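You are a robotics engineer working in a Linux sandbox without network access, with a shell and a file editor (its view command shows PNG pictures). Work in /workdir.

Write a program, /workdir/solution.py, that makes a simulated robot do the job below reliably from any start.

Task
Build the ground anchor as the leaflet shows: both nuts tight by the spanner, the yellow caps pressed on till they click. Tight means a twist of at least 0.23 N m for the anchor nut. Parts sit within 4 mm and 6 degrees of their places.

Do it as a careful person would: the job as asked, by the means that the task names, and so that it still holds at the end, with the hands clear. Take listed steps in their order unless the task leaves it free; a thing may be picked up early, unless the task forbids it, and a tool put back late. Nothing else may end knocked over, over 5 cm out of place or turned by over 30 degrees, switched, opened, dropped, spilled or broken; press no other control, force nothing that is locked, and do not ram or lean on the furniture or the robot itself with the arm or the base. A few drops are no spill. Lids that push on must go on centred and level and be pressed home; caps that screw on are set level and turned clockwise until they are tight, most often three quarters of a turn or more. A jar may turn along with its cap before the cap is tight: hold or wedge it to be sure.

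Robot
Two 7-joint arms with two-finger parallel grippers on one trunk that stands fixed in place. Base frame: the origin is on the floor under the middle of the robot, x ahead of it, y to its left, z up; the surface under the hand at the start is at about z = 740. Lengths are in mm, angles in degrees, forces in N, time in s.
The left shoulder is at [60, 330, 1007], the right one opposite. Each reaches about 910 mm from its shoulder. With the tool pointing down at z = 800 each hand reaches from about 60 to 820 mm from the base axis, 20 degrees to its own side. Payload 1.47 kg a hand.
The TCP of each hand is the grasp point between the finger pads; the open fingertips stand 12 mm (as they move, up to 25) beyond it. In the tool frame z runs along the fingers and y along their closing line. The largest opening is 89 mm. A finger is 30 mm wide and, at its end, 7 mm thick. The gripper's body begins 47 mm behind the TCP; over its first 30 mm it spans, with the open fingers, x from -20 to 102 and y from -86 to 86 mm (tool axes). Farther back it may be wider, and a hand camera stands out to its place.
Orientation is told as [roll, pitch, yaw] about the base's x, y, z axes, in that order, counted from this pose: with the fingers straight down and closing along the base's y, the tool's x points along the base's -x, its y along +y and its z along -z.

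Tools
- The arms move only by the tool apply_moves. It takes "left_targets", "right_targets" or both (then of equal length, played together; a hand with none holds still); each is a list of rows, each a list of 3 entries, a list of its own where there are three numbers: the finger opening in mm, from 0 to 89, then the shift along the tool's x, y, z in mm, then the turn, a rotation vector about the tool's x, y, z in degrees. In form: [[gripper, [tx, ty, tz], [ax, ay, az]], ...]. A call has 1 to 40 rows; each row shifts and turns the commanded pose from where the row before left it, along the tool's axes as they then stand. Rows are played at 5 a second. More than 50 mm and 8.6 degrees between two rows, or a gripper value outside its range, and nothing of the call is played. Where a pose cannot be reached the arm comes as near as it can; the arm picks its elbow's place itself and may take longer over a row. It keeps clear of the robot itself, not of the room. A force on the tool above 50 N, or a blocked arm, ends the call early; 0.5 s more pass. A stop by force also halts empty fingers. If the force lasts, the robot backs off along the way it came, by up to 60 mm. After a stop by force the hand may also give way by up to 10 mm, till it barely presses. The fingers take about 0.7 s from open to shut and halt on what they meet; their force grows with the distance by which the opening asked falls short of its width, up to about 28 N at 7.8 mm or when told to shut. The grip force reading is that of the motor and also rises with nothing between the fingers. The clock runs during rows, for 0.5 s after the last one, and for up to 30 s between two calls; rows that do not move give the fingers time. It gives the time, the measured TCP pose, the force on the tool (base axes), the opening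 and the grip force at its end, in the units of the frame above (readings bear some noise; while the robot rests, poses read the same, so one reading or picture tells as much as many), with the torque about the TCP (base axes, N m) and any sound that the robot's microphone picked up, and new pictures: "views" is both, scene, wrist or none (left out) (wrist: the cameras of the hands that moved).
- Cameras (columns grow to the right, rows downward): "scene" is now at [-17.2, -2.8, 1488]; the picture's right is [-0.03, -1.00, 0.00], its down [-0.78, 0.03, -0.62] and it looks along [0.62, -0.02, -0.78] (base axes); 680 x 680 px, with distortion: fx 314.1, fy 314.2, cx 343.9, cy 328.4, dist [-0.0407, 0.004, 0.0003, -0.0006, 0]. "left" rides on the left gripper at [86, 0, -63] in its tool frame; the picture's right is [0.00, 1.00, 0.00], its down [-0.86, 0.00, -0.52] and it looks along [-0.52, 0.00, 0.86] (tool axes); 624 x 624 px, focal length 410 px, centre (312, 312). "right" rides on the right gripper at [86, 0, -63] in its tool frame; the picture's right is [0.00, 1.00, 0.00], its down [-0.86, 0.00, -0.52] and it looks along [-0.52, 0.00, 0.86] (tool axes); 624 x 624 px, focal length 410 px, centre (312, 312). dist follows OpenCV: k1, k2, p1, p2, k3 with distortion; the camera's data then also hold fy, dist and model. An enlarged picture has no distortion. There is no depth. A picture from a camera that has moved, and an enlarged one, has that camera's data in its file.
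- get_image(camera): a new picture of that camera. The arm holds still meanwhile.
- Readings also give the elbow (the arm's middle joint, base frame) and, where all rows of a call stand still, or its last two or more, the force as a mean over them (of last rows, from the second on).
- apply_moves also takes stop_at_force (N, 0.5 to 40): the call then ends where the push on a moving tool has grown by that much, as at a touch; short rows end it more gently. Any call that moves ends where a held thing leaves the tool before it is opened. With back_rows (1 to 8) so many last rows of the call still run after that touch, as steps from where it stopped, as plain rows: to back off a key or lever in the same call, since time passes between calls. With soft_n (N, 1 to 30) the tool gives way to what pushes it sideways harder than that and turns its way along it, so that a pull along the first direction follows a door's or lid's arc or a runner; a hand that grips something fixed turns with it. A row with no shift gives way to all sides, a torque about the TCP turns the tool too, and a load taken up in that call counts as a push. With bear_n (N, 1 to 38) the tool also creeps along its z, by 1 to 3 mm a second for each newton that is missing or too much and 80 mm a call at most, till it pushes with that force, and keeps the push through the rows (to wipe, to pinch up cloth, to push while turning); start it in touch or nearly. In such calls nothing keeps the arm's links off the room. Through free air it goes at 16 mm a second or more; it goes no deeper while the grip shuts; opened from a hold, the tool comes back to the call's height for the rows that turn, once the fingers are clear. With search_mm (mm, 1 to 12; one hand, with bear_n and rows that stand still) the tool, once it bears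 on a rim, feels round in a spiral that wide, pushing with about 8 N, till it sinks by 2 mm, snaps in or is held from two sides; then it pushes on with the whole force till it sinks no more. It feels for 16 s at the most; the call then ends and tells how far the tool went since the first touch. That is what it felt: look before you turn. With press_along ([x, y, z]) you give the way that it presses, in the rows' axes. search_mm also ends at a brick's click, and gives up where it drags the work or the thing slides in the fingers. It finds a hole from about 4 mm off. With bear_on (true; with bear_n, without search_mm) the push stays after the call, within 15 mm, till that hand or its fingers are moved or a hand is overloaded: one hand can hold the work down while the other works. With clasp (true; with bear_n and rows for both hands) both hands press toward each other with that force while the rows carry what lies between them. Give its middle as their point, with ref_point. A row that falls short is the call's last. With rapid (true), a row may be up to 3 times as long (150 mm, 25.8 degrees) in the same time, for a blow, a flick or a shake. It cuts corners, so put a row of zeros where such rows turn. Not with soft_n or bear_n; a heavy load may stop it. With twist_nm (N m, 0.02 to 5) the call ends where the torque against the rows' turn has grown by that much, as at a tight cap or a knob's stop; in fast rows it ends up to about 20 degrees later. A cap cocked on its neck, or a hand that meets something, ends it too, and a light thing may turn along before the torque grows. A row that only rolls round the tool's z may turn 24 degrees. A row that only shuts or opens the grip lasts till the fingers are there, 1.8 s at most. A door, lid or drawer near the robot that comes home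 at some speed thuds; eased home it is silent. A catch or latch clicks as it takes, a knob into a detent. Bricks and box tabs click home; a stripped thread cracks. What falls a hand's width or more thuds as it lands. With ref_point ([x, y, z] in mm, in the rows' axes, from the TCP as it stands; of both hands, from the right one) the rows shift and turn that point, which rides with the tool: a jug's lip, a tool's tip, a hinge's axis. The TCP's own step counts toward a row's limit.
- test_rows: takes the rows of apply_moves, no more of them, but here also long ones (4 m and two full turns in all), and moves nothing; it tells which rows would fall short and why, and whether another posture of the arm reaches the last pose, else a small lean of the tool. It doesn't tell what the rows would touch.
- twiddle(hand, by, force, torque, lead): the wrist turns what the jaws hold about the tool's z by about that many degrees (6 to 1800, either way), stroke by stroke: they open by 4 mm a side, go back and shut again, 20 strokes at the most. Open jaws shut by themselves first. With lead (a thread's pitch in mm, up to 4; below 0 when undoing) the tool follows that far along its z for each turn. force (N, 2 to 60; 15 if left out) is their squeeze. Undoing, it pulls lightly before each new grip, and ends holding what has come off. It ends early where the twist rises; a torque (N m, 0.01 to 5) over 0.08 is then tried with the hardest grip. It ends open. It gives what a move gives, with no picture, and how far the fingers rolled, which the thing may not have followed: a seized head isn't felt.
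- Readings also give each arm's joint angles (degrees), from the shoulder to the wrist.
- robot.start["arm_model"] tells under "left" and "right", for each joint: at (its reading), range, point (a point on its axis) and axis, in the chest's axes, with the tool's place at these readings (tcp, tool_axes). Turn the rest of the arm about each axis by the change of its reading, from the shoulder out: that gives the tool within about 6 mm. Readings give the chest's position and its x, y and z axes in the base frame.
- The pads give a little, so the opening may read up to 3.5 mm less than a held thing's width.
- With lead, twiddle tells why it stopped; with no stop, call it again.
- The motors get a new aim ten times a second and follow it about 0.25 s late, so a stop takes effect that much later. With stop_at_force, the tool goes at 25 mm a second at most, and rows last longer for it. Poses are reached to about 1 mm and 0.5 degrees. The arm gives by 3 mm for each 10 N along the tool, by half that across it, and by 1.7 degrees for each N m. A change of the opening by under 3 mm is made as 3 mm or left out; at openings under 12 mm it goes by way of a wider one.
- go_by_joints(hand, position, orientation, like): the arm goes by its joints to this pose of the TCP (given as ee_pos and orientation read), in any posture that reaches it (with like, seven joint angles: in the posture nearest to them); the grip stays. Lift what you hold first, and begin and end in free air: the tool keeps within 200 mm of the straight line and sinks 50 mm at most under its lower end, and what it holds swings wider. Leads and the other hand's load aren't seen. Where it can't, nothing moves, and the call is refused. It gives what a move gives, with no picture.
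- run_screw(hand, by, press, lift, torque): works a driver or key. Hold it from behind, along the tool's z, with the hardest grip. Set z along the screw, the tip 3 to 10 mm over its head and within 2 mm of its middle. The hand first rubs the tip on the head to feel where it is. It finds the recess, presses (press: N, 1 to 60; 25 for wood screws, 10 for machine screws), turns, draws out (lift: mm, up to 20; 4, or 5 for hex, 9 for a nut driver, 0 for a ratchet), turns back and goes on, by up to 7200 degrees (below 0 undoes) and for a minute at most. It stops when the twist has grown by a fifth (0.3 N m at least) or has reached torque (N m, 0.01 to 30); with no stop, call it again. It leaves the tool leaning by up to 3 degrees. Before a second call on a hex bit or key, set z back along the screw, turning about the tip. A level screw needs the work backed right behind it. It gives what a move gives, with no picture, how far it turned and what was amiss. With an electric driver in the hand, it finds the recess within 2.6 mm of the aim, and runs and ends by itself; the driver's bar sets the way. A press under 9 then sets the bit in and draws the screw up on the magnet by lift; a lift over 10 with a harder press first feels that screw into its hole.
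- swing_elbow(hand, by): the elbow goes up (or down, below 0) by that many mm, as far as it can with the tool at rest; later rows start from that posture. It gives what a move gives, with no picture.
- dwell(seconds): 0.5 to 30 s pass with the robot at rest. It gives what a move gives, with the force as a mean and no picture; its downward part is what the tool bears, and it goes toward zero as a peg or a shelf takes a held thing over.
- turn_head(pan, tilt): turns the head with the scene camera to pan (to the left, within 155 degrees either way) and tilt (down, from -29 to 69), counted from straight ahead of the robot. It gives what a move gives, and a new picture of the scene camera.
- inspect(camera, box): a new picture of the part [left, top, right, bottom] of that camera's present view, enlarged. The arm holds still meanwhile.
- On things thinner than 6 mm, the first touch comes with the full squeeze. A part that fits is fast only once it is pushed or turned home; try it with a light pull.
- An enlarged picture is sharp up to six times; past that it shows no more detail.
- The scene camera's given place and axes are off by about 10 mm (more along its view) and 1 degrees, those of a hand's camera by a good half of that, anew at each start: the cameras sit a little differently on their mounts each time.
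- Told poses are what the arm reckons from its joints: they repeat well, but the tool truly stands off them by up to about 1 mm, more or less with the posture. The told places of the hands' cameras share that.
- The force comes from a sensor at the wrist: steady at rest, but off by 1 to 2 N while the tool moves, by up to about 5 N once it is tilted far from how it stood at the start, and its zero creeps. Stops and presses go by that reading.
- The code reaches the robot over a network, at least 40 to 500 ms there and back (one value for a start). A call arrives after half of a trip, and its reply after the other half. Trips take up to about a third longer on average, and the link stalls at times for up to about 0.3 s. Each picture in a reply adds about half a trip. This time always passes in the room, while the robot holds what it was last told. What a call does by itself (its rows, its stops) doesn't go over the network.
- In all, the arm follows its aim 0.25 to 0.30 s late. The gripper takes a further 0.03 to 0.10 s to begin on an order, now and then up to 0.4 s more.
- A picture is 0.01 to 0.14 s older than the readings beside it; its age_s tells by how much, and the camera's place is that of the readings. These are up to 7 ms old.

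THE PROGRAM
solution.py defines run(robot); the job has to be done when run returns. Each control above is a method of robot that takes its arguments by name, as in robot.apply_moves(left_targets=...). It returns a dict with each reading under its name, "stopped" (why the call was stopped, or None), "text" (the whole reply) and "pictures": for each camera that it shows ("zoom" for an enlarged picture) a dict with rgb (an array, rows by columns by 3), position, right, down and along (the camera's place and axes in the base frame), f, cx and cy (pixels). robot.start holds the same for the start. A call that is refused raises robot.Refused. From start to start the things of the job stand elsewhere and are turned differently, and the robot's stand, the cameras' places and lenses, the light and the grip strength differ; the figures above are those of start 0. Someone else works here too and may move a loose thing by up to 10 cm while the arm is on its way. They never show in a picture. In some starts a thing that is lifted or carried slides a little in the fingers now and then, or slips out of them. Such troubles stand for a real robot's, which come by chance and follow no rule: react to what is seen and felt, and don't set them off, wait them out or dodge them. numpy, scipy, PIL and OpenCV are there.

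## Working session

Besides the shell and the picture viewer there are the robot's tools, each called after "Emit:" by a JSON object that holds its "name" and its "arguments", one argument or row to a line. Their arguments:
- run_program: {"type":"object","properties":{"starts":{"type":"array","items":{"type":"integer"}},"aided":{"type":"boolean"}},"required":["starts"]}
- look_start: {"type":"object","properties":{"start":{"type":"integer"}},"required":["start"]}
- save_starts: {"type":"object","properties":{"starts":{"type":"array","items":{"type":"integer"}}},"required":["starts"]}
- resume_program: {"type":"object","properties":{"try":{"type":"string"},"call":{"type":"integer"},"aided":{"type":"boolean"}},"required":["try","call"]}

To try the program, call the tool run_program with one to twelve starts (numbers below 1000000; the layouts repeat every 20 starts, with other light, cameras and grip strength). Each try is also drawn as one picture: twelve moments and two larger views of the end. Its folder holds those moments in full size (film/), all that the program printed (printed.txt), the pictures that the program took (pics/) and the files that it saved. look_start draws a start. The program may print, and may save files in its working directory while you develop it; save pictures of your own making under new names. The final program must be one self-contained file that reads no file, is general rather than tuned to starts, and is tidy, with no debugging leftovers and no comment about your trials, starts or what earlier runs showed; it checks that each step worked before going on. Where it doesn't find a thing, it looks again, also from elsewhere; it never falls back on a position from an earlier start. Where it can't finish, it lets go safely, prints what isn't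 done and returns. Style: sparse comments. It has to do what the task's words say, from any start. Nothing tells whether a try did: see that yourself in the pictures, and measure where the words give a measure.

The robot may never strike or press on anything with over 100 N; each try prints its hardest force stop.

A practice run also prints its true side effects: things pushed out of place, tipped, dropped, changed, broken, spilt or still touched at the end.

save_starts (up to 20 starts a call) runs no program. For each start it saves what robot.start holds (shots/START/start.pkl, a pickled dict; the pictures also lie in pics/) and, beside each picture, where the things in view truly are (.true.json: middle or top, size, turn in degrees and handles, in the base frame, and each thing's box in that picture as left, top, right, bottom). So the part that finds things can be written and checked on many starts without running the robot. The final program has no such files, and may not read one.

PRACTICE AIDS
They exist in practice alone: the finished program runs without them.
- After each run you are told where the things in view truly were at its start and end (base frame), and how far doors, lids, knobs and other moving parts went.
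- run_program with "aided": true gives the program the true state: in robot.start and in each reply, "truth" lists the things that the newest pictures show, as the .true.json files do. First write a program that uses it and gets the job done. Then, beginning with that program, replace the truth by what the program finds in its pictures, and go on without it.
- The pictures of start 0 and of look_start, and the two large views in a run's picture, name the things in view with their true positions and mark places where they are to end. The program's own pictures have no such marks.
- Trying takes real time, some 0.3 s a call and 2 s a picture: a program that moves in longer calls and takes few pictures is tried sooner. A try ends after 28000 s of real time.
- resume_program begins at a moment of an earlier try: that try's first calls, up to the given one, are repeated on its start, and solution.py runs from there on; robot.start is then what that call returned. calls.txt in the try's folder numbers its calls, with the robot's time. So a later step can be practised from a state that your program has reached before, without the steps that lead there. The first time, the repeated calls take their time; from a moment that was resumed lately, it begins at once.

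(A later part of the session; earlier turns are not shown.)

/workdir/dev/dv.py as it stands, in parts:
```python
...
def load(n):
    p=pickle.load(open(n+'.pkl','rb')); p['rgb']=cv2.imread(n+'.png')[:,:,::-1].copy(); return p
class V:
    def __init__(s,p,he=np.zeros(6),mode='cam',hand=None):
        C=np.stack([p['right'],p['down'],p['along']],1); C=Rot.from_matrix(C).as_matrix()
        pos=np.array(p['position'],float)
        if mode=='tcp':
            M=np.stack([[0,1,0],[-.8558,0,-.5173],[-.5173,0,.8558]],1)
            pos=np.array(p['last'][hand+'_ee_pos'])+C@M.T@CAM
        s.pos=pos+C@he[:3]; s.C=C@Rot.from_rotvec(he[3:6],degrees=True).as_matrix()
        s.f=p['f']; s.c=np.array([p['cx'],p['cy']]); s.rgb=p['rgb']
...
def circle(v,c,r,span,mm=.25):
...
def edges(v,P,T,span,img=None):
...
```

```bash
cd /workdir; cat > dev/p1_geometry.py <<'EOF'
"""Builds the ground anchor: ring, clamp, washers, nuts tightened by the spanner, caps.

Lengths are in mm, angles in degrees, forces in N, twists in N m.
"""
import cv2
import numpy as np
from scipy.optimize import least_squares
from scipy.spatial.transform import Rotation

UP = np.array([0.0, 0.0, 1.0])
DOWN = np.diag([-1.0, 1.0, -1.0])
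TABLE_Z = 740.0
OPEN = 89.0

# The anchor's frame lies in the middle of the plate's four rivet heads, x toward the studs.
RIVETS = np.array([[a * 49.0, b * 53.0, 0.0] for a in (-1, 1) for b in (-1, 1)])
STUDS = (np.array([34.0, 22.0, 0.0]), np.array([34.0, -22.0, 0.0]))
GROOVE_X = 14.0
SLAB_BOX = (-76.0, 79.0, -95.0, 95.0)
BOARD_BOX = (-171.0, 129.0, -320.0, 320.0)
TABLE, BOARD, SLAB, PLATE = -52.7, -41.7, -6.7, -0.7
CLAMP_TOP, WASHER_TOP, NUT_TOP, STUD_TOP = 19.3, 22.3, 30.3, 33.3
PITCH = 1.5


class Trouble(Exception):
    """A step did not work out."""


# ---------------------------------------------------------------- geometry

def turn(vector):
    return Rotation.from_rotvec(np.asarray(vector, float), degrees=True).as_matrix()


def spin(angle):
    return turn([0.0, 0.0, angle])


def vector_of(matrix):
    return Rotation.from_matrix(matrix).as_rotvec(degrees=True)


def wrap(angle, period=360.0):
    return (angle + period / 2) % period - period / 2


def norm(v):
    return float(np.linalg.norm(v))


def unit(v):
    return v / np.maximum(np.linalg.norm(v, axis=-1, keepdims=True), 1e-9)


def lean_and_yaw(matrix):
    """Splits a rotation into a turn about the vertical and the lean that follows it."""
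    axis = np.cross(UP, matrix[:, 2])
    lean = unit(axis) * np.degrees(np.arctan2(norm(axis), matrix[2, 2]))
    flat = turn(-lean) @ matrix
    return lean, float(np.degrees(np.arctan2(flat[1, 0], flat[0, 0])))


class Pose:
    def __init__(self, p=(0, 0, 0), R=np.eye(3)):
        self.p, self.R = np.array(p, float), np.array(R, float)

    def __matmul__(self, other):
        return Pose(self(other.p), self.R @ other.R)

    def __call__(self, points):
        return np.asarray(points, float) @ self.R.T + self.p

    def inv(self):
        return Pose(-self.R.T @ self.p, self.R.T)

    def shifted(self, by):
        return Pose(self.p + by, self.R)

    def raised(self, by):
        return self.shifted(by * UP)

    def turned(self, vector, about):
        R = turn(vector)
        return Pose(about + R @ (self.p - about), R @ self.R)

    @property
    def yaw(self):
        return lean_and_yaw(self.R)[1]

    @property
    def tilt(self):
        return norm(lean_and_yaw(self.R)[0])


def hand_axes(yaw, lean=(0, 0, 0)):
    return turn(lean) @ spin(yaw) @ DOWN


def hand_yaw(pose):
    return lean_and_yaw(pose.R @ DOWN)[1]


def tip_reach(opening):
    """How far the fingertips stand beyond the TCP."""
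    return np.sqrt(55.0 ** 2 - (opening / 2 - 9.5) ** 2) - 29.7


def line(a, b, z=0.0, n=10, trim=0.1):
    a, b = np.array([*a, z], float), np.array([*b, z], float)
    return np.hstack([a + np.linspace(trim, 1 - trim, n)[:, None] * (b - a), np.tile(unit(b - a), (n, 1))])


def arc(centre, rx, ry=None, start=0, end=360, z=0.0, n=24):
    ry = ry or rx
    t = np.radians(start + (np.arange(n) + 0.5) / n * (end - start))
    points = np.stack([centre[0] + rx * np.cos(t), centre[1] + ry * np.sin(t), np.full(n, z)], 1)
    return np.hstack([points, unit(np.stack([-rx * np.sin(t), ry * np.cos(t), 0 * t], 1))])


def chain(corners, z=0.0, n=10, trim=0.1):
    return np.vstack([line(a, b, z, n, trim) for a, b in zip(corners, corners[1:])])


def box(x0, x1, y0, y1, z=0.0, n=10):
    return chain([(x0, y0), (x1, y0), (x1, y1), (x0, y1), (x0, y0)], z, n)


def inside(points, limits, margin=0.0):
    x, y = points[..., 0], points[..., 1]
    return (x > limits[0] - margin) & (x < limits[1] + margin) & (y > limits[2] - margin) & (y < limits[3] + margin)


EOF
cat > dev/p2_vision.py <<'EOF'
# ---------------------------------------------------------------- pictures

CAMERA_TILT = np.radians(31.14)
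CAMERA_MOUNT = Pose([86.0, 0.0, -63.0], np.array([
    [0.0, -np.cos(CAMERA_TILT), -np.sin(CAMERA_TILT)],
    [1.0, 0.0, 0.0],
    [0.0, -np.sin(CAMERA_TILT), np.cos(CAMERA_TILT)]]))


def told_camera(picture):
    axes = np.stack([picture["right"], picture["down"], picture["along"]], 1)
    return Pose(picture["position"], Rotation.from_matrix(axes).as_matrix())


class View:
    """A picture with the place of its camera."""

    def __init__(self, picture, camera, tool=None, opening=None, gains=1.0):
        self.image = picture["rgb"].astype(np.float32) * np.float32(gains)
        self.camera, self.tool, self.opening = camera, tool, opening
        self.f = np.array([picture["f"], picture.get("fy", picture["f"])])
        self.centre = np.array([picture["cx"], picture["cy"]]) - 0.5
        self.dist = picture.get("dist")

    def pixels(self, points, camera=None):
        q = (camera or self.camera).inv()(points)
        u = q[..., :2] / np.maximum(q[..., 2:], 1.0)
        if self.dist is not None:
            r2 = np.minimum((u ** 2).sum(-1, keepdims=True), 4.0)
            u = u * (1 + self.dist[0] * r2 + self.dist[1] * r2 ** 2)
        return self.centre + self.f * u

    def scale(self, point):
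        return self.f[0] / max(self.camera.inv()(point)[2], 1.0)

    def shows(self, points):
        """Which points lie in the picture and are not hidden by the hand's own fingers."""
        u = self.pixels(points)
        seen = (u > 2).all(-1) & (u < np.array(self.image.shape[1::-1]) - 3).all(-1)
        if self.tool is not None:
            q, eye = self.tool.inv()(points), self.tool.inv()(self.camera.p)
            tip, half = tip_reach(self.opening), self.opening / 2
            for x in (15.5, 5.0, -5.0, -15.5):
                t = (x - eye[0]) / np.minimum(q[..., 0] - eye[0], -1e-6)
                y, z = np.abs(eye[1] + t * (q[..., 1] - eye[1])), eye[2] + t * (q[..., 2] - eye[2])
                thickness = 8.0 + 7.0 * (z < tip - 9) + 2.0 * np.maximum(tip - 36 - z, 0)
                seen &= ~((t < 1) & (z < tip + 0.5) & (y > half) & (y < half + thickness))
        return seen

    def colours(self, points, image=None):
        u = self.pixels(points).astype(np.float32)
        flat = u.reshape(-1, u.shape[-2], 2)
        image = self.image if image is None else image
        values = cv2.remap(image, flat[..., 0], flat[..., 1], cv2.INTER_LINEAR, borderMode=cv2.BORDER_REPLICATE)
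        return values.reshape(u.shape[:-1] + image.shape[2:])


def blueness(rgb):
    return (rgb[..., 2] - rgb[..., 0]) / (rgb.sum(-1) + 20)


def redness(rgb):
    return (rgb[..., 0] - rgb[..., 1] - np.abs(rgb[..., 1] - rgb[..., 2])) / (rgb.sum(-1) + 20)


def yellowness(rgb):
    return (rgb[..., 1] - rgb[..., 2] - np.abs(rgb[..., 0] - rgb[..., 1])) / (rgb.sum(-1) + 20)


def tones(rgb):
    return 16 * np.sqrt(rgb + 4)


def red_tones(rgb):
    return 150 * np.clip(redness(rgb), -0.05, 0.4)[..., None]


def blue_tones(rgb):
    return 300 * np.clip(blueness(rgb), 0.0, 0.2)[..., None]


class Shape:
    """The edges of a thing (points with their directions) in its own frame, and its colour."""

    def __init__(self, name, edges, patches, colour, period=360, blur=0.5, feature=tones, tube=0.0):
        self.name, self.edges, self.colour = name, edges, colour
        self.patches = np.array([[x, y, 0.0] for x, y in patches])
        self.period, self.blur, self.feature, self.tube = period, blur, feature, tube
        self.radius = np.linalg.norm(edges[:, :2], axis=1).max() + tube

    def outline(self, pose, eye):
        points, along = pose(self.edges[:, :3]), self.edges[:, 3:] @ pose.R.T
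        if not self.tube:
            return points, along
        side = self.tube * unit(np.cross(along, points - eye))
        return np.vstack([points + side, points - side]), np.vstack([along, along])

    def coloured(self, view, pose):
        points = pose(self.patches)
        points = points[view.shows(points)]
        return len(points) > 0 and bool(self.colour(np.median(view.colours(points), axis=0)))


def edge_field(view, shape, centre, half, mm):
    """Edge directions (as doubled angles) on a level plane around centre."""
    steps = [np.arange(-n, n + 1) * mm for n in np.ceil(np.asarray(half) / mm).astype(int)]
    x, y = np.meshgrid(centre[0] + steps[0], centre[1] + steps[1], indexing="ij")
    points = np.stack([x, y, np.full_like(x, centre[2])], -1)
    smooth = cv2.GaussianBlur(view.image, (0, 0), max(0.5, 0.4 * mm * view.scale(centre)))
    image = cv2.GaussianBlur(shape.feature(view.colours(points, smooth)).astype(np.float32), (0, 0), 0.7)
    gx, gy = np.gradient(np.atleast_3d(image), axis=(0, 1))
    field = ((gx + 1j * gy) ** 2).mean(-1)
    strength = np.sqrt(np.abs(field)) + 1e-6
    seen = view.shows(points)
    floor = max(1.2, 2.5 * np.median(strength[seen])) if seen.any() else 1.0
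    return field / (strength * (strength + floor)) * seen, points


def match(view, shape, centre, reach, yaws=None, count=1):
    """The best level poses of a shape within reach of centre, as (score, pose)."""
    mm = shape.blur
    centre = np.asarray(centre, float)
    n = int(shape.radius / mm) + 5
    field, points = edge_field(view, shape, centre, np.broadcast_to(reach, 2) + n * mm, mm)
    real, imag = np.float32(field.real), np.float32(field.imag)
    step = min(10.0, np.degrees(2 * mm / shape.radius))
    if not shape.period:
        yaws = [0.0]
    elif yaws is None or yaws[1] - yaws[0] >= shape.period:
        yaws = np.arange(0, shape.period, step)
    else:
        yaws = np.linspace(*yaws, int(np.ceil((yaws[1] - yaws[0]) / step)) // 2 * 2 + 1)
    best, best_yaw = None, None
    for yaw in yaws:
        edge, along = shape.outline(Pose(R=spin(yaw)), view.camera.p - centre)
        kernel = np.zeros((2 * n + 1, 2 * n + 1), complex)
        cell = np.round(edge[:, :2] / mm).astype(int) + n
        np.add.at(kernel, (cell[:, 0], cell[:, 1]), -(along[:, 0] + 1j * along[:, 1]) ** 2 / len(edge))
        score = sum(cv2.matchTemplate(a, cv2.GaussianBlur(np.float32(b), (0, 0), 0.7), cv2.TM_CCORR)
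                    for a, b in ((real, kernel.real), (imag, kernel.imag)))
        if best is None:
            best, best_yaw = score, np.full(score.shape, yaw)
        best_yaw[score > best] = yaw
        best = np.maximum(best, score)
    found = []
    for _ in range(count):
        i, j = np.unravel_index(best.argmax(), best.shape)
        if best[i, j] < 0:
            break
        found.append((float(best[i, j]), Pose(points[i + n, j + n], spin(best_yaw[i, j]))))
        gap = int(0.4 * shape.radius / mm)
        best[max(i - gap, 0):i + gap + 1, max(j - gap, 0):j + gap + 1] = -1
    return found


def nearest_edges(view, image, points, along, span):
    """Looks across each outline point for an edge; gives its pixel, the normal and a weight."""
    u = view.pixels(points)
    tangent = unit(view.pixels(points + 0.05 * along) - u)
    normal = tangent[:, ::-1] * [1, -1]
    s = np.arange(-np.ceil(span) - 1, np.ceil(span) + 1.1, 0.5)
    profile = 0
    for offset in (-3, -1.5, 0, 1.5, 3):
        at = np.float32(u[:, None] + s[None, :, None] * normal[:, None] + offset * tangent[:, None])
        profile = profile + cv2.remap(image, at[..., 0], at[..., 1], cv2.INTER_LINEAR,
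                                      borderMode=cv2.BORDER_REPLICATE) / 5
    profile = np.atleast_3d(profile)
    slope = np.sqrt(((profile[:, 2:] - profile[:, :-2]) ** 2).mean(-1))
    s = s[2:-2]
    before, here, after = slope[:, :-2], slope[:, 1:-1], slope[:, 2:]
    peaks = np.sqrt(here) * ((here >= before) & (here > after)) * np.exp(-(s / span) ** 2)
    row, k = np.arange(len(u)), peaks.argmax(1)
    a, b, c = before[row, k], here[row, k], after[row, k]
    shift = s[k] + np.clip(0.25 * (a - c) / np.minimum(a - 2 * b + c, -1e-6), -0.5, 0.5)
    weight = np.clip((b - 0.7) / 2.0, 0, 1) * (peaks[row, k] > 0)
    return u + shift[:, None] * normal, normal, weight


def refine(views, shape, start, leeway, prior=None):
    """Fits a shape's pose to the edges in the views; gives the pose and the share of edges that agree.

    leeway: the expected error of the prior pose (sideways, in height, in tilt).
    """
    prior = prior or start
    sigma = np.array([leeway[0], leeway[0], leeway[1], leeway[2], leeway[2], 30.0 if shape.period else 1e-3])
    images = [cv2.GaussianBlur(shape.feature(v.image).astype(np.float32), (0, 0), 1.0) for v in views]

    def posed(x):
        return Pose(prior.p + x[:3], turn(x[3:]) @ prior.R)

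    x = np.r_[start.p - prior.p, vector_of(start.R @ prior.R.T)]
    support = 0.0
    for width in np.array([3.0, 2.0, 1.2, 0.7, 0.5, 0.5]) * shape.blur:
        seen = []
        for view, image in zip(views, images):
            points, along = shape.outline(posed(x), view.camera.p)
            shown = view.shows(points)
            if shown.sum() < 0.25 * len(points):
                continue
            scale = view.scale(posed(x).p)
            span = max(width * scale, 2.0)
            seen.append((view, shown, scale, span, *nearest_edges(view, image, points[shown], along[shown], span)))
        if not seen:
            return start, 0.0

        def misses(x):
            return np.concatenate([
                ((view.pixels(shape.outline(posed(x), view.camera.p)[0][shown]) - u) * normal).sum(1) / scale
                for view, shown, scale, _, u, normal, _ in seen])

        weight = np.concatenate([s[6] for s in seen])
        spread = np.concatenate([np.full(len(s[6]), s[3] / s[2] / 3) for s in seen])
        for _ in range(4):
            r = misses(x)
            J = np.stack([(misses(x + 0.01 * e) - r) / 0.01 for e in np.eye(6)], 1)
            w = weight / (1 + (r / spread) ** 2) / spread ** 2 * 16 * len(seen) / len(r)
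            x = x - np.linalg.solve(J.T @ (w[:, None] * J) + np.diag(sigma ** -2), J.T @ (w * r) + x / sigma ** 2)
        support = float(np.mean(weight * (np.abs(misses(x)) < 1.5 * spread)))
    return posed(x), support


def ring_of(radius, n=8):
    return arc((0, 0), radius, n=n)[:, :2]


def is_metal(rgb):
    return abs(blueness(rgb)) < 0.13


HEXAGON = [17 / np.sqrt(3) * np.array([np.cos(a), np.sin(a)]) for a in np.radians(np.arange(0, 361, 60))]
JAW_ANGLE = -15.0
JAW_EDGES = np.vstack([line((1, 8.7), (12.5, 8.7), trim=0), line((1, -8.7), (12, -8.7), trim=0),
                       arc((0, 0), 8.7, start=90, end=270, n=16)])
JAW_EDGES = np.hstack([JAW_EDGES[:, :3] @ spin(JAW_ANGLE).T, JAW_EDGES[:, 3:] @ spin(JAW_ANGLE).T])
HEAD_EDGES = np.vstack([
    JAW_EDGES,
    chain([(-17, -10.5), (-14.1, -12.5), (-9, -15.3), (-5.2, -16.6), (-0.5, -16.8), (1.8, -16.5), (6, -15.2),
           (8.7, -13.8)], n=2, trim=0.25),
    chain([(13.4, 9.7), (12.1, 11.4), (9.4, 14), (6.2, 16.1), (3.8, 17.1), (0.8, 17.8), (-3, 18), (-6.9, 17.4),
           (-9.8, 16.3), (-15, 13.7), (-19.2, 11.4)], n=2, trim=0.25)])
SHANK_Y, SHANK_HOLD = 2.0, -70.0
SPANNER_EDGES = np.vstack([
    HEAD_EDGES, line((-48, 8.9), (-102, 8.5), -1.5, n=20), line((-48, -4.9), (-102, -4.4), -1.5, n=20),
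    chain([(-134.4, 13), (-141, 16.9), (-146, 17.8), (-151, 16.9), (-155.7, 14.6)], -1.0, n=3, trim=0.2),
    chain([(-159, -4.6), (-155, -8.9), (-149, -11.6), (-143.7, -11.6), (-138.3, -9.5), (-132.3, -6.2)],
          -1.0, n=3, trim=0.2)])

SLAB_SHAPE = Shape("slab", box(*SLAB_BOX, n=30), [(-60, -80), (-60, 80), (60, -80), (60, 80), (0, 0)],
                   is_metal, blur=2.5, feature=blue_tones)
RIVET = Shape("rivet", arc((0, 0), 4.45, n=40), [(0, 0)], is_metal, period=0, blur=0.3)
RIVET_SET = Shape("plate", np.vstack([arc(r, 4.45, n=20) for r in RIVETS]), RIVETS[:, :2], is_metal, blur=0.8)
STUD = Shape("stud", arc((0, 0), 4.0, n=32), [(0, 0)], is_metal, period=0, blur=0.25)
BOW = arc((-22, 0), 42, 46, 90, 270, n=36)
RING = Shape("ring", np.vstack([
    line((0, -34), (0, 34), n=18, trim=0.03), arc((-12, 34), 12, start=0, end=90, n=4),
    line((-12, 46), (-22, 46), n=2, trim=0.25), BOW, line((-22, -46), (-12, -46), n=2, trim=0.25),
    arc((-12, -34), 12, start=270, end=360, n=4)]),
    [*BOW[::4, :2], (0, -25), (0, 0), (0, 25)], lambda rgb: redness(rgb) > 0.15,
    blur=1.5, feature=red_tones, tube=5.9)
CLAMP = Shape("clamp", np.vstack([box(-33, 14, -38, 38, n=16), arc((0, 22), 5.5, n=20), arc((0, -22), 5.5, n=20)]),
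              [(x, y) for x in (-25, -12) for y in (-28, 0, 28)] + [(5, 0)],
              lambda rgb: rgb.max() < 110 and is_metal(rgb), blur=0.7)
WASHER = Shape("washer", np.vstack([arc((0, 0), 12.9, n=56), arc((0, 0), 5.3, n=24)]), ring_of(9),
               is_metal, period=0, blur=0.4)
NUT = Shape("nut", np.vstack([chain(HEXAGON, n=8, trim=0.15), arc((0, 0), 5.3, n=24)]), ring_of(7),
            lambda rgb: blueness(rgb) < -0.08, period=60, blur=0.35)
CAP = Shape("cap", arc((0, 0), 11.3, n=64), ring_of(7), lambda rgb: yellowness(rgb) > 0.12 and blueness(rgb) < -0.2,
            period=0, blur=0.5)
SPANNER = Shape("spanner", SPANNER_EDGES, [(x, SHANK_Y) for x in (-15, -30, -55, -70, -85, -100, -135)],
                is_metal, blur=1.2)
SPANNER_HEAD = Shape("spanner", HEAD_EDGES, [(-14, 0), (-14, 6), (-3, 13), (-3, -12)], is_metal, blur=0.4)


EOF
cat > dev/p3_arm.py <<'EOF'
# ---------------------------------------------------------------- arms

class Arm:
    """One arm with its camera. aim is the commanded pose, pose the measured one."""

    def __init__(self, robot, side):
        self.robot, self.side = robot, side
        self.sign = 1 if side == "left" else -1
        self.reply = robot.start
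        self.aim, self.grip = self.pose, OPEN
        self.mount, self.gains = CAMERA_MOUNT, 1.0
        self.anchor = None
        self.clicks = 0

    def reading(self, name):
        return np.array(self.reply[f"{self.side}_{name}"], float)

    @property
    def pose(self):
        angles = Rotation.from_euler("xyz", self.reading("orientation"), degrees=True)
        return Pose(self.reading("ee_pos"), angles.as_matrix() @ DOWN)

    @property
    def width(self):
        return float(self.reading("gripper_width"))

    def call(self, control, **arguments):
        self.reply = getattr(self.robot, control)(**arguments)
        self.clicks += "click" in self.reply["text"]
        return self.reply

    def wound(self, yaw):
        """The yaw as the wrist reaches it, without passing its end stop."""
        return self.sign * 135 + wrap(yaw - self.sign * 135)

    def can_turn_to(self, yaw):
        return -20 <= self.sign * self.wound(yaw) <= 280

    def route(self, start, goal, step, angle_step=8.0):
        (lean0, yaw0), (lean1, yaw1) = lean_and_yaw(start.R @ DOWN), lean_and_yaw(goal.R @ DOWN)
        yaw0, yaw1 = self.wound(yaw0), self.wound(yaw1)
        angle = np.hypot(yaw1 - yaw0, norm(lean1 - lean0)) * 1.03
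        n = int(np.ceil(max(norm(goal.p - start.p) / step, angle / angle_step, 1)))
        return [Pose(start.p + t * (goal.p - start.p), hand_axes(yaw0 + t * (yaw1 - yaw0), lean0 + t * (lean1 - lean0)))
                for t in np.arange(1, n + 1) / n]

    def play(self, poses, grip=None, **options):
        """Goes through the poses; tells whether it got to the last one without a stop."""
        if grip is not None:
            self.grip = float(np.clip(grip, 0, OPEN))
        for first in range(0, len(poses), 40):
            path = [self.aim] + poses[first:first + 40]
            steps = [a.inv() @ b for a, b in zip(path, path[1:])]
            rows = [[self.grip, s.p.tolist(), vector_of(s.R).tolist()] for s in steps]
            self.call("apply_moves", **{f"{self.side}_targets": rows}, **options)
            stopped = bool(self.reply["stopped"])
            self.aim = path[-1]
            if stopped:
                self.aim = self.nearest_on(path)
            off = self.aim.inv() @ self.pose
            if norm(off.p) > 5 or norm(vector_of(off.R)) > 2.5:
                self.aim = self.pose
                return False
            if stopped:
                return False
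        return True

    def nearest_on(self, path):
        here, best = self.pose, None
        for a, b in zip(path, path[1:]):
            for t in np.linspace(0, 1, 41):
                q = Pose(a.p + t * (b.p - a.p), turn(t * vector_of(b.R @ a.R.T)) @ a.R)
                gap = norm(q.p - here.p) + 0.3 * norm(vector_of(q.R @ here.R.T))
                if best is None or gap < best[0]:
                    best = gap, q
        return best[1]

    def move(self, *goals, step=30.0, grip=None, rest=1, **options):
        poses = [self.aim]
        for goal in goals:
            poses += self.route(poses[-1], goal, step)
        return self.play(poses[1:] + poses[-1:] * rest, grip, **options)

    def travel(self, goal, height, grip=None):
        """Goes to the goal with the TCP no lower than height on the way."""
        if norm(goal.p[:2] - self.aim.p[:2]) < 12 and norm(vector_of(goal.R @ self.aim.R.T)) < 12:
            return self.move(goal, grip=grip)
        ends = [pose.raised(max(0.0, height - pose.p[2])) for pose in (self.aim, goal)]
        return self.move(*ends, goal, grip=grip)

    def settle(self, goal, tolerance=0.3):
        """Brings the measured pose onto the goal. Tiny steps are not followed, so each one starts from above."""
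        for _ in range(5):
            miss, twist = goal.p - self.pose.p, vector_of(goal.R @ self.pose.R.T)
            if norm(miss[:2]) < tolerance and abs(miss[2]) < 0.6 and norm(twist) < 0.6:
                return
            self.move(goal.shifted([2.0, 2.0, 2.5]), goal, rest=1)
            bias = self.aim.p - self.pose.p
            if norm(bias) > tolerance:
                self.aim = self.aim.shifted(-0.5 * bias)

    def feel(self, goal, force, step=1.5):
        """Moves slowly toward the goal till the push grows by force; tells whether it got there."""
        return self.move(goal, step=step, rest=0, stop_at_force=force)

    def set_grip(self, opening):
        self.play([self.aim] * 4, opening)

    def view_pose(self, point, distance, axes):
        """The tool pose that shows the point in the middle of the picture."""
        return Pose(np.asarray(point) - axes @ self.mount([0, 0, distance]), axes)

    def look(self, point=None, radius=None):
        """A picture from the hand's camera, enlarged around the point if one is given."""
        if point is None:
            picture = self.call("get_image", camera=self.side)["pictures"][self.side]
        else:
            lens = self.robot.start["pictures"][self.side]
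            whole = View(lens, self.pose @ self.mount)
            size = lens["rgb"].shape[0]
            half = int(np.clip(1.12 * radius * whole.scale(point), size / 12, size / 2))
            u = np.clip(np.round(whole.pixels(point)), half, size - half).astype(int).tolist()
            frame = [u[0] - half, u[1] - half, u[0] + half, u[1] + half]
            picture = self.call("inspect", camera=self.side, box=frame)["pictures"]["zoom"]
        tool = Pose(self.pose.p, told_camera(picture).R @ CAMERA_MOUNT.R.T)
        return View(picture, tool @ self.mount, tool, self.width, self.gains)


EOF
cat > /tmp/a.py <<'EOF'
import pickle,json,time
for f in ('p1_geometry','p2_vision','p3_arm'): exec(open(f'/workdir/dev/{f}.py').read())
np.set_printoptions(precision=2,suppress=True,linewidth=200)
for i in range(20):
    s=pickle.load(open(f'/workdir/shots/{i}/start.pkl','rb')); T={t['name']:t for t in json.load(open(f'/workdir/shots/{i}/pics/000_scene.true.json'))['things']}
    p=s['pictures']['scene']; v=View(p,told_camera(p)); t=time.time()
    m=match(v,SLAB_SHAPE,[450,0,786],(350,500),(-20,20),2)
    c=np.array(T['anchor slab']['centre'])
    o=[]
    for cam in('scene','left','right'):
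        p=s['pictures'][cam]; w=View(p,told_camera(p))
        pts=np.array([[c[0]+a,c[1]+b,786] for a in(-60,0,60) for b in(-80,80)]); pts=pts[w.shows(pts)]
        bp=np.array([[c[0]+a,c[1]+b,751] for a in range(-150,100,20) for b in(-280,-140,140,280)]); bp=bp[w.shows(bp)]
        g=np.median(w.colours(pts),0) if len(pts) else np.ones(3); b=np.median(w.colours(bp),0) if len(bp) else np.ones(3)
        o.append('%s g%s %.2f b %.2f'%(cam[0],g.astype(int),blueness(g),blueness(b)))
    print(i,'%.2f %.2f'%(m[0][0],m[1][0]),(m[0][1].p-c)[:2].round(0),round(m[0][1].yaw,1),'%.1fs'%(time.time()-t),*o)
EOF
python3 /tmp/a.py
```

```text
0 0.56 0.55 [ 33. 192.] 2.5 0.1s s g[118 108  94] -0.07 b 0.10 l g[127 118 102] -0.07 b 0.07 r g[138 130 111] -0.07 b 0.12
1 0.59 0.58 [ 13. 185.] 0.0 0.1s s g[128 118 109] -0.05 b 0.10 l g[143 131 119] -0.06 b 0.07 r g[169 157 141] -0.06 b 0.14
2 0.74 0.54 [ 0. -2.] 0.0 0.1s s g[130 130 127] -0.01 b 0.18 l g[157 150 140] -0.04 b 0.14 r g[167 161 153] -0.03 b 0.17
3 0.65 0.55 [-22.  -2.] 0.0 0.1s s g[132 126 110] -0.06 b 0.13 l g[121 118 106] -0.04 b 0.14 r g[165 156 140] -0.05 b 0.14
4 0.49 0.49 [  53. -210.] 0.0 0.1s s g[155 138 113] -0.10 b 0.04 l g[173 158 134] -0.08 b 0.10 r g[210 185 153] -0.10 b 0.10
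5 0.50 0.48 [-30.  -2.] 0.0 0.1s s g[143 127 114] -0.07 b 0.11 l g[156 144 131] -0.06 b 0.12 r g[169 156 140] -0.06 b 0.13
6 0.65 0.63 [-20. -12.] 0.0 0.1s s g[107 106  97] -0.03 b 0.14 l g[136 129 116] -0.05 b 0.11 r g[171 166 150] -0.04 b 0.14
7 0.67 0.53 [6. 0.] 0.0 0.1s s g[118 117 110] -0.02 b 0.17 l g[134 123 112] -0.06 b 0.12 r g[144 146 137] -0.02 b 0.18
8 0.59 0.53 [-10.   5.] 0.0 0.1s s g[122 115 106] -0.04 b 0.13 l g[133 128 117] -0.04 b 0.13 r g[156 144 129] -0.06 b 0.12
9 0.59 0.49 [-26.  -5.] 0.0 0.1s s g[117 115 105] -0.03 b 0.15 l g[132 128 115] -0.04 b 0.14 r g[1 1 1] 0.00 b 0.16
10 0.66 0.60 [-12.  10.] 0.0 0.1s s g[105 100  90] -0.04 b 0.15 l g[129 123 111] -0.05 b 0.12 r g[166 157 141] -0.05 b 0.15
11 0.65 0.57 [-44. -15.] 0.0 0.1s s g[114 112 116] 0.00 b 0.13 l g[151 140 120] -0.07 b 0.11 r g[199 183 161] -0.07 b 0.12
12 0.60 0.57 [ -10. -200.] 0.0 0.1s s g[123 111  96] -0.08 b 0.10 l g[180 165 137] -0.09 b 0.13 r g[164 155 136] -0.06 b 0.12
13 0.55 0.54 [-20. -12.] 0.0 0.1s s g[127 118 104] -0.06 b 0.12 l g[135 126 111] -0.06 b 0.11 r g[1 1 1] 0.00 b 0.13
14 0.64 0.55 [-17. -12.] 0.0 0.1s s g[114 106 101] -0.04 b 0.13 l g[132 131 123] -0.02 b 0.17 r g[1 1 1] 0.00 b 0.15
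15 0.66 0.63 [  -0. -178.] 0.0 0.1s s g[109 108 104] -0.02 b 0.12 l g[143 138 122] -0.05 b 0.14 r g[174 168 149] -0.05 b 0.14
16 0.65 0.57 [-48.  10.] 0.0 0.1s s g[116 110 101] -0.04 b 0.14 l g[139 126 111] -0.07 b 0.12 r g[145 137 125] -0.05 b 0.14
17 0.66 0.64 [-17. 195.] 0.0 0.1s s g[108 101  94] -0.05 b 0.13 l g[130 123 109] -0.06 b 0.13 r g[127 121 113] -0.04 b 0.15
18 0.63 0.55 [-4. 20.] 0.0 0.1s s g[71 71 71] -0.00 b 0.13 l g[158 151 137] -0.05 b 0.12 r g[168 160 148] -0.04 b 0.14
19 0.59 0.48 [-20.  10.] 0.0 0.1s s g[108 102  93] -0.04 b 0.14 l g[163 155 148] -0.03 b 0.16 r g[151 143 137] -0.03 b 0.16
```

```bash
cd /workdir; cat >> dev/p2_vision.py <<'EOF'
def find_slab(view, centre, reach, mm=3.0):
    """The pose of the grey block on the blue board, or None."""
    x, y = np.meshgrid(*[c + np.arange(-r, r, mm) for c, r in zip(centre, reach)], indexing="ij")
    points = np.stack([x, y, np.full_like(x, centre[2])], -1)
    seen = view.shows(points)
    rgb = view.colours(points, cv2.GaussianBlur(view.image, (0, 0), 1.0))
    shade = np.where(seen & (rgb.sum(-1) > 90), blueness(rgb), -1.0)
    level = np.sort(shade.ravel())[-int(12000 / mm ** 2)]
    blue, grey = np.float32(shade > level - 0.09), np.float32(np.abs(shade - level + 0.2) < 0.1)
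    i, j = np.mgrid[-135:135.1:mm, -135:135.1:mm]
    best = 1.35, None
    for yaw in range(-30, 31, 5):
        local = np.stack([i, j, 0 * i], -1) @ spin(yaw)
        block = np.float32(inside(local, SLAB_BOX, -4))
        around = np.float32(inside(local, SLAB_BOX, 22) & ~inside(local, SLAB_BOX, 4))
        score = sum(cv2.filter2D(a, -1, k / k.sum(), borderType=cv2.BORDER_CONSTANT)
                    for a, k in ((grey, block), (blue, around)))
        if score.max() > best[0]:
            best = score.max(), Pose(points[np.unravel_index(score.argmax(), score.shape)], spin(yaw))
    return best[1]


EOF
python3 - <<'EOF'
import re
s=open('/workdir/dev/p2_vision.py').read()
a=s.index('SLAB_SHAPE ='); b=s.index('RIVET =')
s=s[:a]+s[b:]
a=s.index('def blue_tones'); b=s.index('class Shape')
s=s[:a]+s[b:]
open('/workdir/dev/p2_vision.py','w').write(s)
EOF
cat > /tmp/a.py <<'EOF'
import pickle,json,time
for f in ('p1_geometry','p2_vision','p3_arm'): exec(open(f'/workdir/dev/{f}.py').read())
np.set_printoptions(precision=2,suppress=True,linewidth=200)
for i in range(20):
    s=pickle.load(open(f'/workdir/shots/{i}/start.pkl','rb')); T={t['name']:t for t in json.load(open(f'/workdir/shots/{i}/pics/000_scene.true.json'))['things']}
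    c=np.array(T['anchor slab']['centre']); o=[]
    for cam in('scene','left'):
        p=s['pictures'][cam]; v=View(p,told_camera(p)); t=time.time()
        m=find_slab(v,[450,0,786],(400,550))
        o.append(None if m is None else ((m.p-c)[:2].round(0).tolist(),round(m.yaw)))
        if m is not None and cam=='left':
            r=match(v,RIVET_SET,m.raised(6.7).p,25,(m.yaw-8,m.yaw+8),1); o.append([(round(a,2),(b.p-c)[:2].round(0).tolist(),round(b.yaw,1)) for a,b in r])
    print(i,*o,'%.1fs'%(time.time()-t))
EOF
python3 /tmp/a.py
```

```text
0 ([4.0, -5.0], 0) ([-8.0, 4.0], 0) [(0.51, [-7.0, -1.0], 0.0)] 0.2s
1 ([-16.0, -12.0], 0) ([-10.0, 6.0], 0) [(0.3, [-3.0, -0.0], 0.0)] 0.2s
2 ([-8.0, 0.0], 0) ([4.0, 3.0], 0) [(0.59, [2.0, 2.0], 0.0)] 0.2s
3 ([-17.0, -4.0], 0) ([10.0, 5.0], 0) [(0.53, [6.0, 1.0], 0.0)] 0.2s
4 ([10.0, 4.0], 5) ([1.0, 7.0], 0) [(0.35, [-3.0, 5.0], 0.0)] 0.2s
5 ([-25.0, -3.0], 5) ([-10.0, 9.0], 0) [(0.22, [-5.0, 7.0], 0.0)] 0.2s
6 ([-14.0, -12.0], 0) ([7.0, 0.0], 0) [(0.54, [4.0, -2.0], -1.1)] 0.2s
7 ([-5.0, 0.0], 0) ([-8.0, 0.0], 0) [(0.46, [-4.0, 1.0], 0.0)] 0.2s
8 ([-5.0, 6.0], 0) ([-8.0, -3.0], 0) [(0.45, [-6.0, -5.0], 0.0)] 0.2s
9 ([-24.0, -6.0], 5) ([0.0, 0.0], 0) [(0.66, [-6.0, 0.0], 0.0)] 0.2s
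10 ([-20.0, 6.0], 0) ([7.0, -12.0], 0) [(0.27, [6.0, -11.0], 0.0)] 0.2s
11 ([-39.0, -14.0], 0) ([-12.0, 4.0], 0) [(0.45, [0.0, 3.0], 0.0)] 0.2s
12 ([-36.0, -3.0], 0) ([-12.0, 0.0], 0) [(0.41, [-2.0, -3.0], -1.1)] 0.2s
13 ([-14.0, -12.0], 0) ([-2.0, 0.0], 0) [(0.23, [-0.0, -1.0], 0.0)] 0.2s
14 ([-11.0, -11.0], 0) ([7.0, -2.0], 0) [(0.2, [4.0, -12.0], 4.6)] 0.2s
15 ([-25.0, 16.0], 0) ([-13.0, 4.0], 0) [(0.4, [-7.0, 2.0], 0.0)] 0.2s
16 ([-43.0, 11.0], 0) ([-4.0, 2.0], 0) [(0.28, [3.0, 2.0], 1.1)] 0.2s
17 ([-38.0, 0.0], 0) ([-11.0, 3.0], 0) [(0.53, [-8.0, 2.0], 0.0)] 0.2s
18 ([1.0, 18.0], 0) ([-2.0, 6.0], 0) [(0.24, [-0.0, -4.0], 6.9)] 0.2s
19 ([-21.0, 9.0], 0) ([-3.0, 3.0], 0) [(0.35, [3.0, -1.0], 0.0)] 0.2s
```

```bash
cd /workdir; cat > dev/p4_job.py <<'EOF'
# ---------------------------------------------------------------- the job

class Grip:
    """A way to hold a part: the tool's pose in the part's frame and the width between the pads."""

    def __init__(self, point, yaw, tips, width, play=5.0, cost=0.0):
        self.hold = Pose([point[0], point[1], tips + tip_reach(width)], hand_axes(yaw))
        self.width, self.opening, self.cost = width, min(width + 2 * play, OPEN), cost


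class Part:
    """rest: the heights of its frame above the board as it lies ready, and above any flat surface."""

    def __init__(self, shape, rest, height, side, grips, leeway=(5.0, 0.7, 0.5), close_shape=None):
        self.shape, self.rest, self.height, self.side = shape, rest, height, side
        self.grips, self.leeway, self.name = grips, leeway, shape.name
        self.close_shape = close_shape or shape


def bow_grips():
    for point in arc((-22, 0), 42, 46, 115, 245, n=13):
        yaw = np.degrees(np.arctan2(point[4], point[3]))
        for flip in (0, 180):
            yield Grip(point, yaw + flip, -4.0, 13.5, play=7.0, cost=abs(point[1]) / 400)


PARTS = {part.name: part for part in (
    Part(RING, (10.0, 6.0), 6.0, 1, list(bow_grips()), leeway=(5.0, 5.0, 8.0)),
    Part(CLAMP, (14.0, 14.0), 14.0, 1,
         [Grip((-9.5, 0), yaw, -7.0, 47.0, play=4.0) for yaw in (90, 270)]
         + [Grip((-9.5, 0), yaw, -6.0, 76.0, play=4.0, cost=0.05) for yaw in (0, 180)]),
    Part(WASHER, (11.0, 3.0), 3.0, -1, [Grip((0, 0), yaw, -4.0, 26.0) for yaw in range(0, 360, 15)]),
    Part(NUT, (14.0, 8.0), 8.0, -1, [Grip((0, 0), yaw, -6.5, 17.0) for yaw in range(0, 360, 60)]),
    Part(CAP, (15.8, 15.8), 15.8, -1, [Grip((0, 0), yaw, -9.0, 26.0) for yaw in range(0, 360, 15)]),
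    Part(SPANNER, (16.5, 7.0), 7.0, 0, [Grip((SHANK_HOLD, SHANK_Y), 180, -8.5, 13.5)], close_shape=SPANNER_HEAD))}


class Job:
    def __init__(self, robot):
        self.robot = robot
        self.left, self.right = Arm(robot, "left"), Arm(robot, "right")
        self.rough = None

    # ---- getting about

    def cruise(self, arm):
        return (arm.anchor or self.rough).p[2] + STUD_TOP + 55

    def go(self, arm, goal, grip=None):
        if not arm.travel(goal, self.cruise(arm), grip):
            raise Trouble("a move was cut short")

    def park(self, arm):
        height = self.rough.p[2] + 230 if self.rough else arm.aim.p[2]
        y = (self.rough.p[1] if self.rough else 0.0) * 0.5 + arm.sign * 400
        arm.travel(Pose([330.0, y, height], hand_axes(0)), height - 80)

    def use(self, arm):
        other = self.right if arm is self.left else self.left
        if abs(other.aim.p[1] - self.rough.p[1]) < 330:
            self.park(other)
        if arm.anchor is None:
            self.calibrate(arm)
        return arm

    # ---- finding the anchor

    def find_anchor(self):
        picture = self.robot.start["pictures"]["scene"]
        for head in ((0, 55), (25, 50), (-25, 50), None):
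            view = View(picture, told_camera(picture))
            slab = find_slab(view, [450.0, 0.0, TABLE_Z - TABLE + SLAB], (400, 550))
            if slab:
                self.rough = slab.raised(-SLAB)
                return
            if head:
                self.park(self.left), self.park(self.right)
                picture = self.robot.turn_head(pan=head[0], tilt=head[1])["pictures"]["scene"]
        raise Trouble("the slab was not found")

    @staticmethod
    def sight_rivets(view, anchor, reach, yaw_range):
        """The pixels of the rivet heads that can be made out, by their numbers."""
        found = match(view, RIVET_SET, anchor.p, reach, (anchor.yaw - yaw_range, anchor.yaw + yaw_range))
        sighted = {}
        for k, point in enumerate(found[0][1](RIVETS) if found else ()):
            for score, start in match(view, RIVET, point, 3.5):
                pose, support = refine([view], RIVET, start, (3.0, 0.01, 0.01))
                if score > 0.25 and support > 0.5:
                    sighted[k] = view.pixels(pose.p)
        return sighted

    def calibrate(self, arm):
        """Finds the camera's true place on the hand and the anchor's pose from several views of the rivets."""
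        yaw = self.rough.yaw
        self.go(arm, arm.view_pose(self.rough.p, 330, hand_axes(yaw, (0, 20, 0))), OPEN)
        view = arm.look()
        slab = find_slab(view, self.rough.raised(SLAB).p, (220, 240), 2.0)
        if slab is None:
            raise Trouble("the hand's camera does not show the slab")
        grey = np.median(view.colours(slab(box(-68, 70, -80, 80, n=20)[:, :3])), axis=0)
        arm.gains = grey.mean() / grey
        first = slab.raised(-SLAB)

        def unpack(x):
            return CAMERA_MOUNT @ Pose(x[:3], turn(x[3:6])), Pose(first.p + x[6:9], spin(x[9]) @ first.R)

        def misses(x):
            mount, anchor = unpack(x)
            return np.concatenate([(view.pixels(anchor(RIVETS[k]), view.tool @ mount) - u) / view.scale(anchor.p)
                                   for view, k, u in sightings])

        def costs(x):
            r = misses(x) / 0.25
            return np.r_[np.sign(r) * np.sqrt(2 * np.log1p(r ** 2 / 2 + 1e-12)), x / [6, 6, 6, 0.7, 0.7, 0.7, 20, 20, 8, 8]]

        x, sightings, anchor = np.zeros(10), [], first
        views = [(0, (0, 20, 0), 280), (0, (0, 0, 0), 175), (0, (20, 0, 0), 210), (0, (-20, 0, 0), 210),
                 (0, (0, 24, 0), 190), (90, (0, 0, 0), 190), (180, (0, 0, 0), 210), (135, (0, 0, 0), 260),
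                 (45, (0, 10, 0), 230), (0, (0, -10, 0), 230)]
        for count, (about, lean, distance) in enumerate(views, 1):
            self.go(arm, arm.view_pose(anchor.p, distance, hand_axes(yaw + arm.sign * about, lean)))
            view = arm.look(anchor.p, 80)
            sighted = self.sight_rivets(view, anchor, 14 if sightings else 22, 2 if sightings else 8)
            if len(sighted) >= 3:
                sightings += [(view, k, u) for k, u in sighted.items()]
                x = least_squares(lambda x: np.r_[misses(x) / 0.5, costs(x)[-10:]], x, loss="soft_l1").x
                x = least_squares(costs, x).x
                arm.mount, anchor = unpack(x)
            if count >= 7 and len(sightings) >= 22 and np.median(np.abs(misses(x))) < 0.3:
                arm.anchor = anchor
                return
        raise Trouble("the rivets could not be made out")

    # ---- finding and taking parts

    @staticmethod
    def locate(view, shape, guess, reach, leeway, yaw_range=6):
        """The shape's pose near the guess, or None."""
        for _, level in match(view, shape, guess.p, reach, (guess.yaw - yaw_range, guess.yaw + yaw_range), 2):
            start = Pose(level.p, turn(lean_and_yaw(guess.R)[0]) @ (level.R if shape.period else spin(guess.yaw)))
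            pose, support = refine([view], shape, start, leeway, Pose(guess.p, start.R))
            if support > 0.5 and shape.coloured(view, pose):
                return pose
        return None

    def candidates(self, arm, part):
        """Looks over the board, the likelier side first, and yields the poses of what may be the part."""
        side = part.side or -1
        spots = [(0, 205 * side), (-100, 0)] if part.side else [(-100, 0), (0, 205 * side)]
        for x, y in spots + [(0, -205 * side)]:
            centre = arm.anchor([x, y, BOARD])
            self.go(arm, arm.view_pose(centre, 340, hand_axes(arm.anchor.yaw, (0, 22, 0))), OPEN)
            view = arm.look(centre, 135)
            found = match(view, part.shape, centre + part.rest[0] * UP, 150, count=4)
            for score, start in found:
                if score > 0.25 and part.shape.coloured(view, start):
                    pose, support = refine([view], part.shape, start, part.leeway)
                    if support > 0.4:
                        yield view, pose

    def crowding(self, arm, view, part, pose, grip):
        """How much stands in the fingers' way for this grip; infinite where the hand must not go."""
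        tool, anchor = pose @ grip.hold, arm.anchor
        half, tip = grip.opening / 2, tip_reach(grip.width)
        hull = [(x, s * (half + y), tip - z) for x in (-16, 0, 16) for s in (-1, 1)
                for y, z in ((0, 0), (8, 0), (15, 10), (15, 35), (18, 40), (40, 60))]
        hull += [(x, y, -47) for x in (-20, 40, 103) for y in (-30, 0, 30)]
        q = anchor.inv()(tool(hull))
        if (inside(q, SLAB_BOX, 1.0) & (q[:, 2] < SLAB + 1)).any() or q[:, 0].max() > BOARD_BOX[1] + 45:
            return np.inf
        soles = tool([(x, s * y, tip) for x in np.linspace(-18, 18, 13) for s in (-1, 1)
                      for y in np.linspace(grip.width / 2 + 2, half + 11, 7)])
        rgb = view.colours(soles)
        other = blueness(rgb) < 0.08
        if part.shape is RING:
            other &= redness(rgb) < 0.05
        return float(other.mean())

    def choose_grip(self, arm, view, part, pose, target):
        best = np.inf, None
        for grip in part.grips:
            yaw = hand_yaw(pose @ grip.hold)
            if not arm.can_turn_to(yaw) or (target and not arm.can_turn_to(hand_yaw(target @ grip.hold))):
                continue
            cost = grip.cost + abs(arm.wound(yaw)) / 3000 + self.crowding(arm, view, part, pose, grip)
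            best = min(best, (cost, grip), key=lambda option: option[0])
        return best[1]

    def take(self, arm, part, target=None):
        """Picks the part up and gives its pose in the tool's frame."""
        for _ in range(4):
            for view, pose in self.candidates(arm, part):
                grip = self.choose_grip(arm, view, part, pose, target)
                held = grip and self.grasp(arm, part, pose, grip, view)
                if held:
                    return held
                if grip:
                    break
        raise Trouble(f"the {part.name} could not be picked up")

    def grasp(self, arm, part, pose, grip, overview):
        shape = part.close_shape
        self.go(arm, (pose @ grip.hold).raised(26), grip.opening)
        view = arm.look(pose(shape.edges[:, :3].mean(0)), shape.radius + 6)
        near = self.locate(view, shape, pose, 6, part.leeway)
        if near is None:
            return None
        if part.shape in (RING, SPANNER) and norm(near.p - pose.p) < 4:
            near = refine([view, overview], part.shape, near, part.leeway)[0]
        goal = near @ grip.hold
        arm.move(goal.raised(14))
        if not arm.feel(goal, 5, step=4) and arm.pose.p[2] > goal.p[2] + 1.5:
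            arm.move(goal.raised(40))
            return None
        arm.set_grip(grip.width - 10)
        held = arm.pose.inv() @ near
        if not -4.5 < arm.width - grip.width < 3:
            arm.set_grip(grip.opening)
            arm.move(goal.raised(40))
            return None
        arm.move(arm.aim.raised(14), step=7, rest=0)
        self.found_at = near
        return held

    def in_hand(self, arm, part, held):
        """Where the part now sits in the fingers."""
        shape, guess = part.close_shape, arm.pose @ held
        view = arm.look(guess(shape.edges[:, :3].mean(0)), shape.radius + 6)
        pose = self.locate(view, shape, view.tool @ held, 8, (2.0, 1.0, 3.0) if shape is not RING else (3, 4, 8))
        if pose is None:
            raise Trouble(f"the {part.name} is not seen in the fingers")
        return view.tool.inv() @ pose

    def bring(self, arm, part, held, hover):
        """Carries the part to the hover pose, allowing for how it sits in the fingers."""
        self.go(arm, (hover @ held.inv()).raised(3))
        held = self.in_hand(arm, part, held)
        goal = hover @ held.inv()
        arm.move(goal)
        arm.settle(goal)
        return self.in_hand(arm, part, held)

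    def let_go(self, arm, opening):
        arm.set_grip(opening)
        arm.move(arm.aim.raised(30), step=10, rest=0)

    def fit(self, arm, name, target, lift):
        part = PARTS[name]
        held = self.take(arm, part, target if part.shape.period == 360 else None)
        if part.shape.period != 360:
            target = Pose(target.p, spin(arm.anchor.yaw + (Pose(R=DOWN) @ held).yaw))
        held = self.bring(arm, part, held, target.raised(lift))
        goal = target @ held.inv()
        arm.feel(goal.raised(-1.5), 4)
        return held, arm.pose.p[2] - goal.p[2]


def run(robot):
    pass
EOF
cat > dev/hook.py <<'EOF'


# ---- dev hook
import pickle as _pk, time as _time, traceback as _tb
np.set_printoptions(precision=2, suppress=True, linewidth=220)
_S = dict(n=0, calls=0, verbose=True, save=True, job=None)
_call = Arm.call
def _c(self, control, **a):
    r = _call(self, control, **a); _S['calls'] += 1
    extra = [k for k in r['text'].split('\n') if not k.startswith(('left_', 'right_', 'time_s', 'chest', 'head')) and 'joints allow' not in k and k.strip()]
    extra = [e.replace("the force on the tool changed by as much as was asked; the commanded pose now lies on the row's line, as far along as the tool got", 'touch') for e in extra]
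    if control not in ('inspect', 'get_image') and (_S['verbose'] or extra):
        s = self.side
        print(f"  #{_S['calls']} t{r['time_s']} {s[0]} {control[:5]} p{r[s+'_ee_pos']} o{r[s+'_orientation']} F{r[s+'_force']} T{r[s+'_ft_torque']} w{r[s+'_gripper_width']}/{r[s+'_grasp_force']}".replace(', ', ' '), *extra)
    return r
Arm.call = _c
_look = Arm.look
def _l(self, point=None, radius=None):
    v = _look(self, point, radius); _S['n'] += 1; v.n = _S['n']
    if _S['save']:
        cv2.imwrite(f"v{v.n:03d}.png", np.clip(v.image / np.float32(self.gains), 0, 255).round().astype(np.uint8)[:, :, ::-1])
        an = self.anchor
        _pk.dump(dict(cam=(v.camera.p, v.camera.R), tool=(v.tool.p, v.tool.R), opening=v.opening, f=v.f, centre=v.centre, gains=self.gains, side=self.side, anchor=None if an is None else (an.p, an.R), point=point), open(f"v{v.n:03d}.pkl", 'wb'))
    return v
Arm.look = _l
def ps(p, ref=None):
    if p is None: return 'None'
    if ref is not None: p = ref.inv() @ p
    l, y = lean_and_yaw(p.R if p.R[2, 2] > 0 else p.R @ DOWN)
    return '[%.2f %.2f %.2f | %.1f %.1f y%.1f]' % (*p.p, l[0], l[1], y)
_refine = refine
def refine(views, shape, start, leeway, prior=None):
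    pose, sup = _refine(views, shape, start, leeway, prior)
    if shape.name not in ('rivet',):
        v = views[0]; n = getattr(v, 'n', 0)
        print(f"    v{n} {shape.name} {ps(pose)} sup {sup:.2f} col {shape.coloured(v, pose)}" + (f" tool {ps(Pose(R=DOWN) @ v.tool.inv() @ pose)}" if v.tool is not None and norm(v.tool.p - pose.p) < 110 else ''))
        if _S['save']:
            im = getattr(v, 'ov', None)
            if im is None: im = v.ov = np.ascontiguousarray(np.clip(255 * (v.image / 255) ** .7, 0, 255).astype(np.uint8))
            P = shape.outline(pose, v.camera.p)[0]
            for u in v.pixels(P[v.shows(P)]): cv2.circle(im, tuple(np.round(u * 8).astype(int).tolist()), 9, (0, 255, 0) if sup > .5 else (255, 0, 255), -1, cv2.LINE_AA, 3)
            cv2.putText(im, f'v{n}', (5, 22), 0, .8, (255, 255, 0), 2)
            cv2.imwrite(f"o{n:03d}.jpg", im[:, :, ::-1])
    return pose, sup
_cal = Job.calibrate
def _k(self, arm):
    vb = _S['verbose']; _S['verbose'] = False
    _cal(self, arm); _S['verbose'] = vb
    d = CAMERA_MOUNT.inv() @ arm.mount
    print('CAL', arm.side, d.p, vector_of(d.R), ps(arm.anchor), arm.gains, 'call', _S['calls'])
Job.calibrate = _k
def dump(job, name):
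    st = {}
    for a in (job.left, job.right):
        st[a.side] = dict(mount=(a.mount.p.tolist(), a.mount.R.tolist()), gains=np.array(a.gains).tolist(), anchor=None if a.anchor is None else (a.anchor.p.tolist(), a.anchor.R.tolist()), aim=(a.aim.p.tolist(), a.aim.R.tolist()), grip=a.grip)
    st['rough'] = (job.rough.p.tolist(), job.rough.R.tolist())
    open(name + '.state', 'w').write(repr(st)); print('STATE', name, 'after call', _S['calls'])
def restore(job, st):
    for a in (job.left, job.right):
        s = st[a.side]; a.mount = Pose(*s['mount']); a.gains = np.array(s['gains']); a.anchor = s['anchor'] and Pose(*s['anchor']); a.aim = Pose(*s['aim']); a.grip = s['grip']
    job.rough = Pose(*st['rough'])
EOF
cat > dev/build.sh <<'EOF'
#!/bin/bash
# build.sh [extra files...]  -> solution.py
cd /workdir; cat dev/p1_geometry.py dev/p2_vision.py dev/p3_arm.py dev/p4_job.py "$@" > solution.py; python3 -c "import ast;ast.parse(open('/workdir/solution.py').read())"
EOF
chmod +x dev/build.sh
cat > dev/t1.py <<'EOF'
def run(robot):
    j=Job(robot); j.find_anchor()
    a=j.use(j.left); A=a.anchor
    print('RING'); held,short=j.fit(a,'ring',A@Pose([GROOVE_X,0,PLATE+6]),38); print('short',short); j.let_go(a,24)
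    print('CLAMP'); held,short=j.fit(a,'clamp',A@Pose([34,0,CLAMP_TOP]),STUD_TOP-CLAMP_TOP+14+2); print('short',short); j.let_go(a,a.width+10)
    a=j.use(j.right); A=a.anchor
    dump(j,'clamp')
    for s in STUDS:
        print('WASHER'); held,short=j.fit(a,'washer',A@Pose(s+WASHER_TOP*UP),STUD_TOP-WASHER_TOP+3+2); print('short',short); j.let_go(a,34)
    dump(j,'washers')
EOF
dev/build.sh dev/hook.py dev/t1.py; sed -i 's/size = lens\["rgb"\].shape\[0\]/size = lens["rgb"].shape[0]/' dev/p3_arm.py
```

```text
(no output)
```

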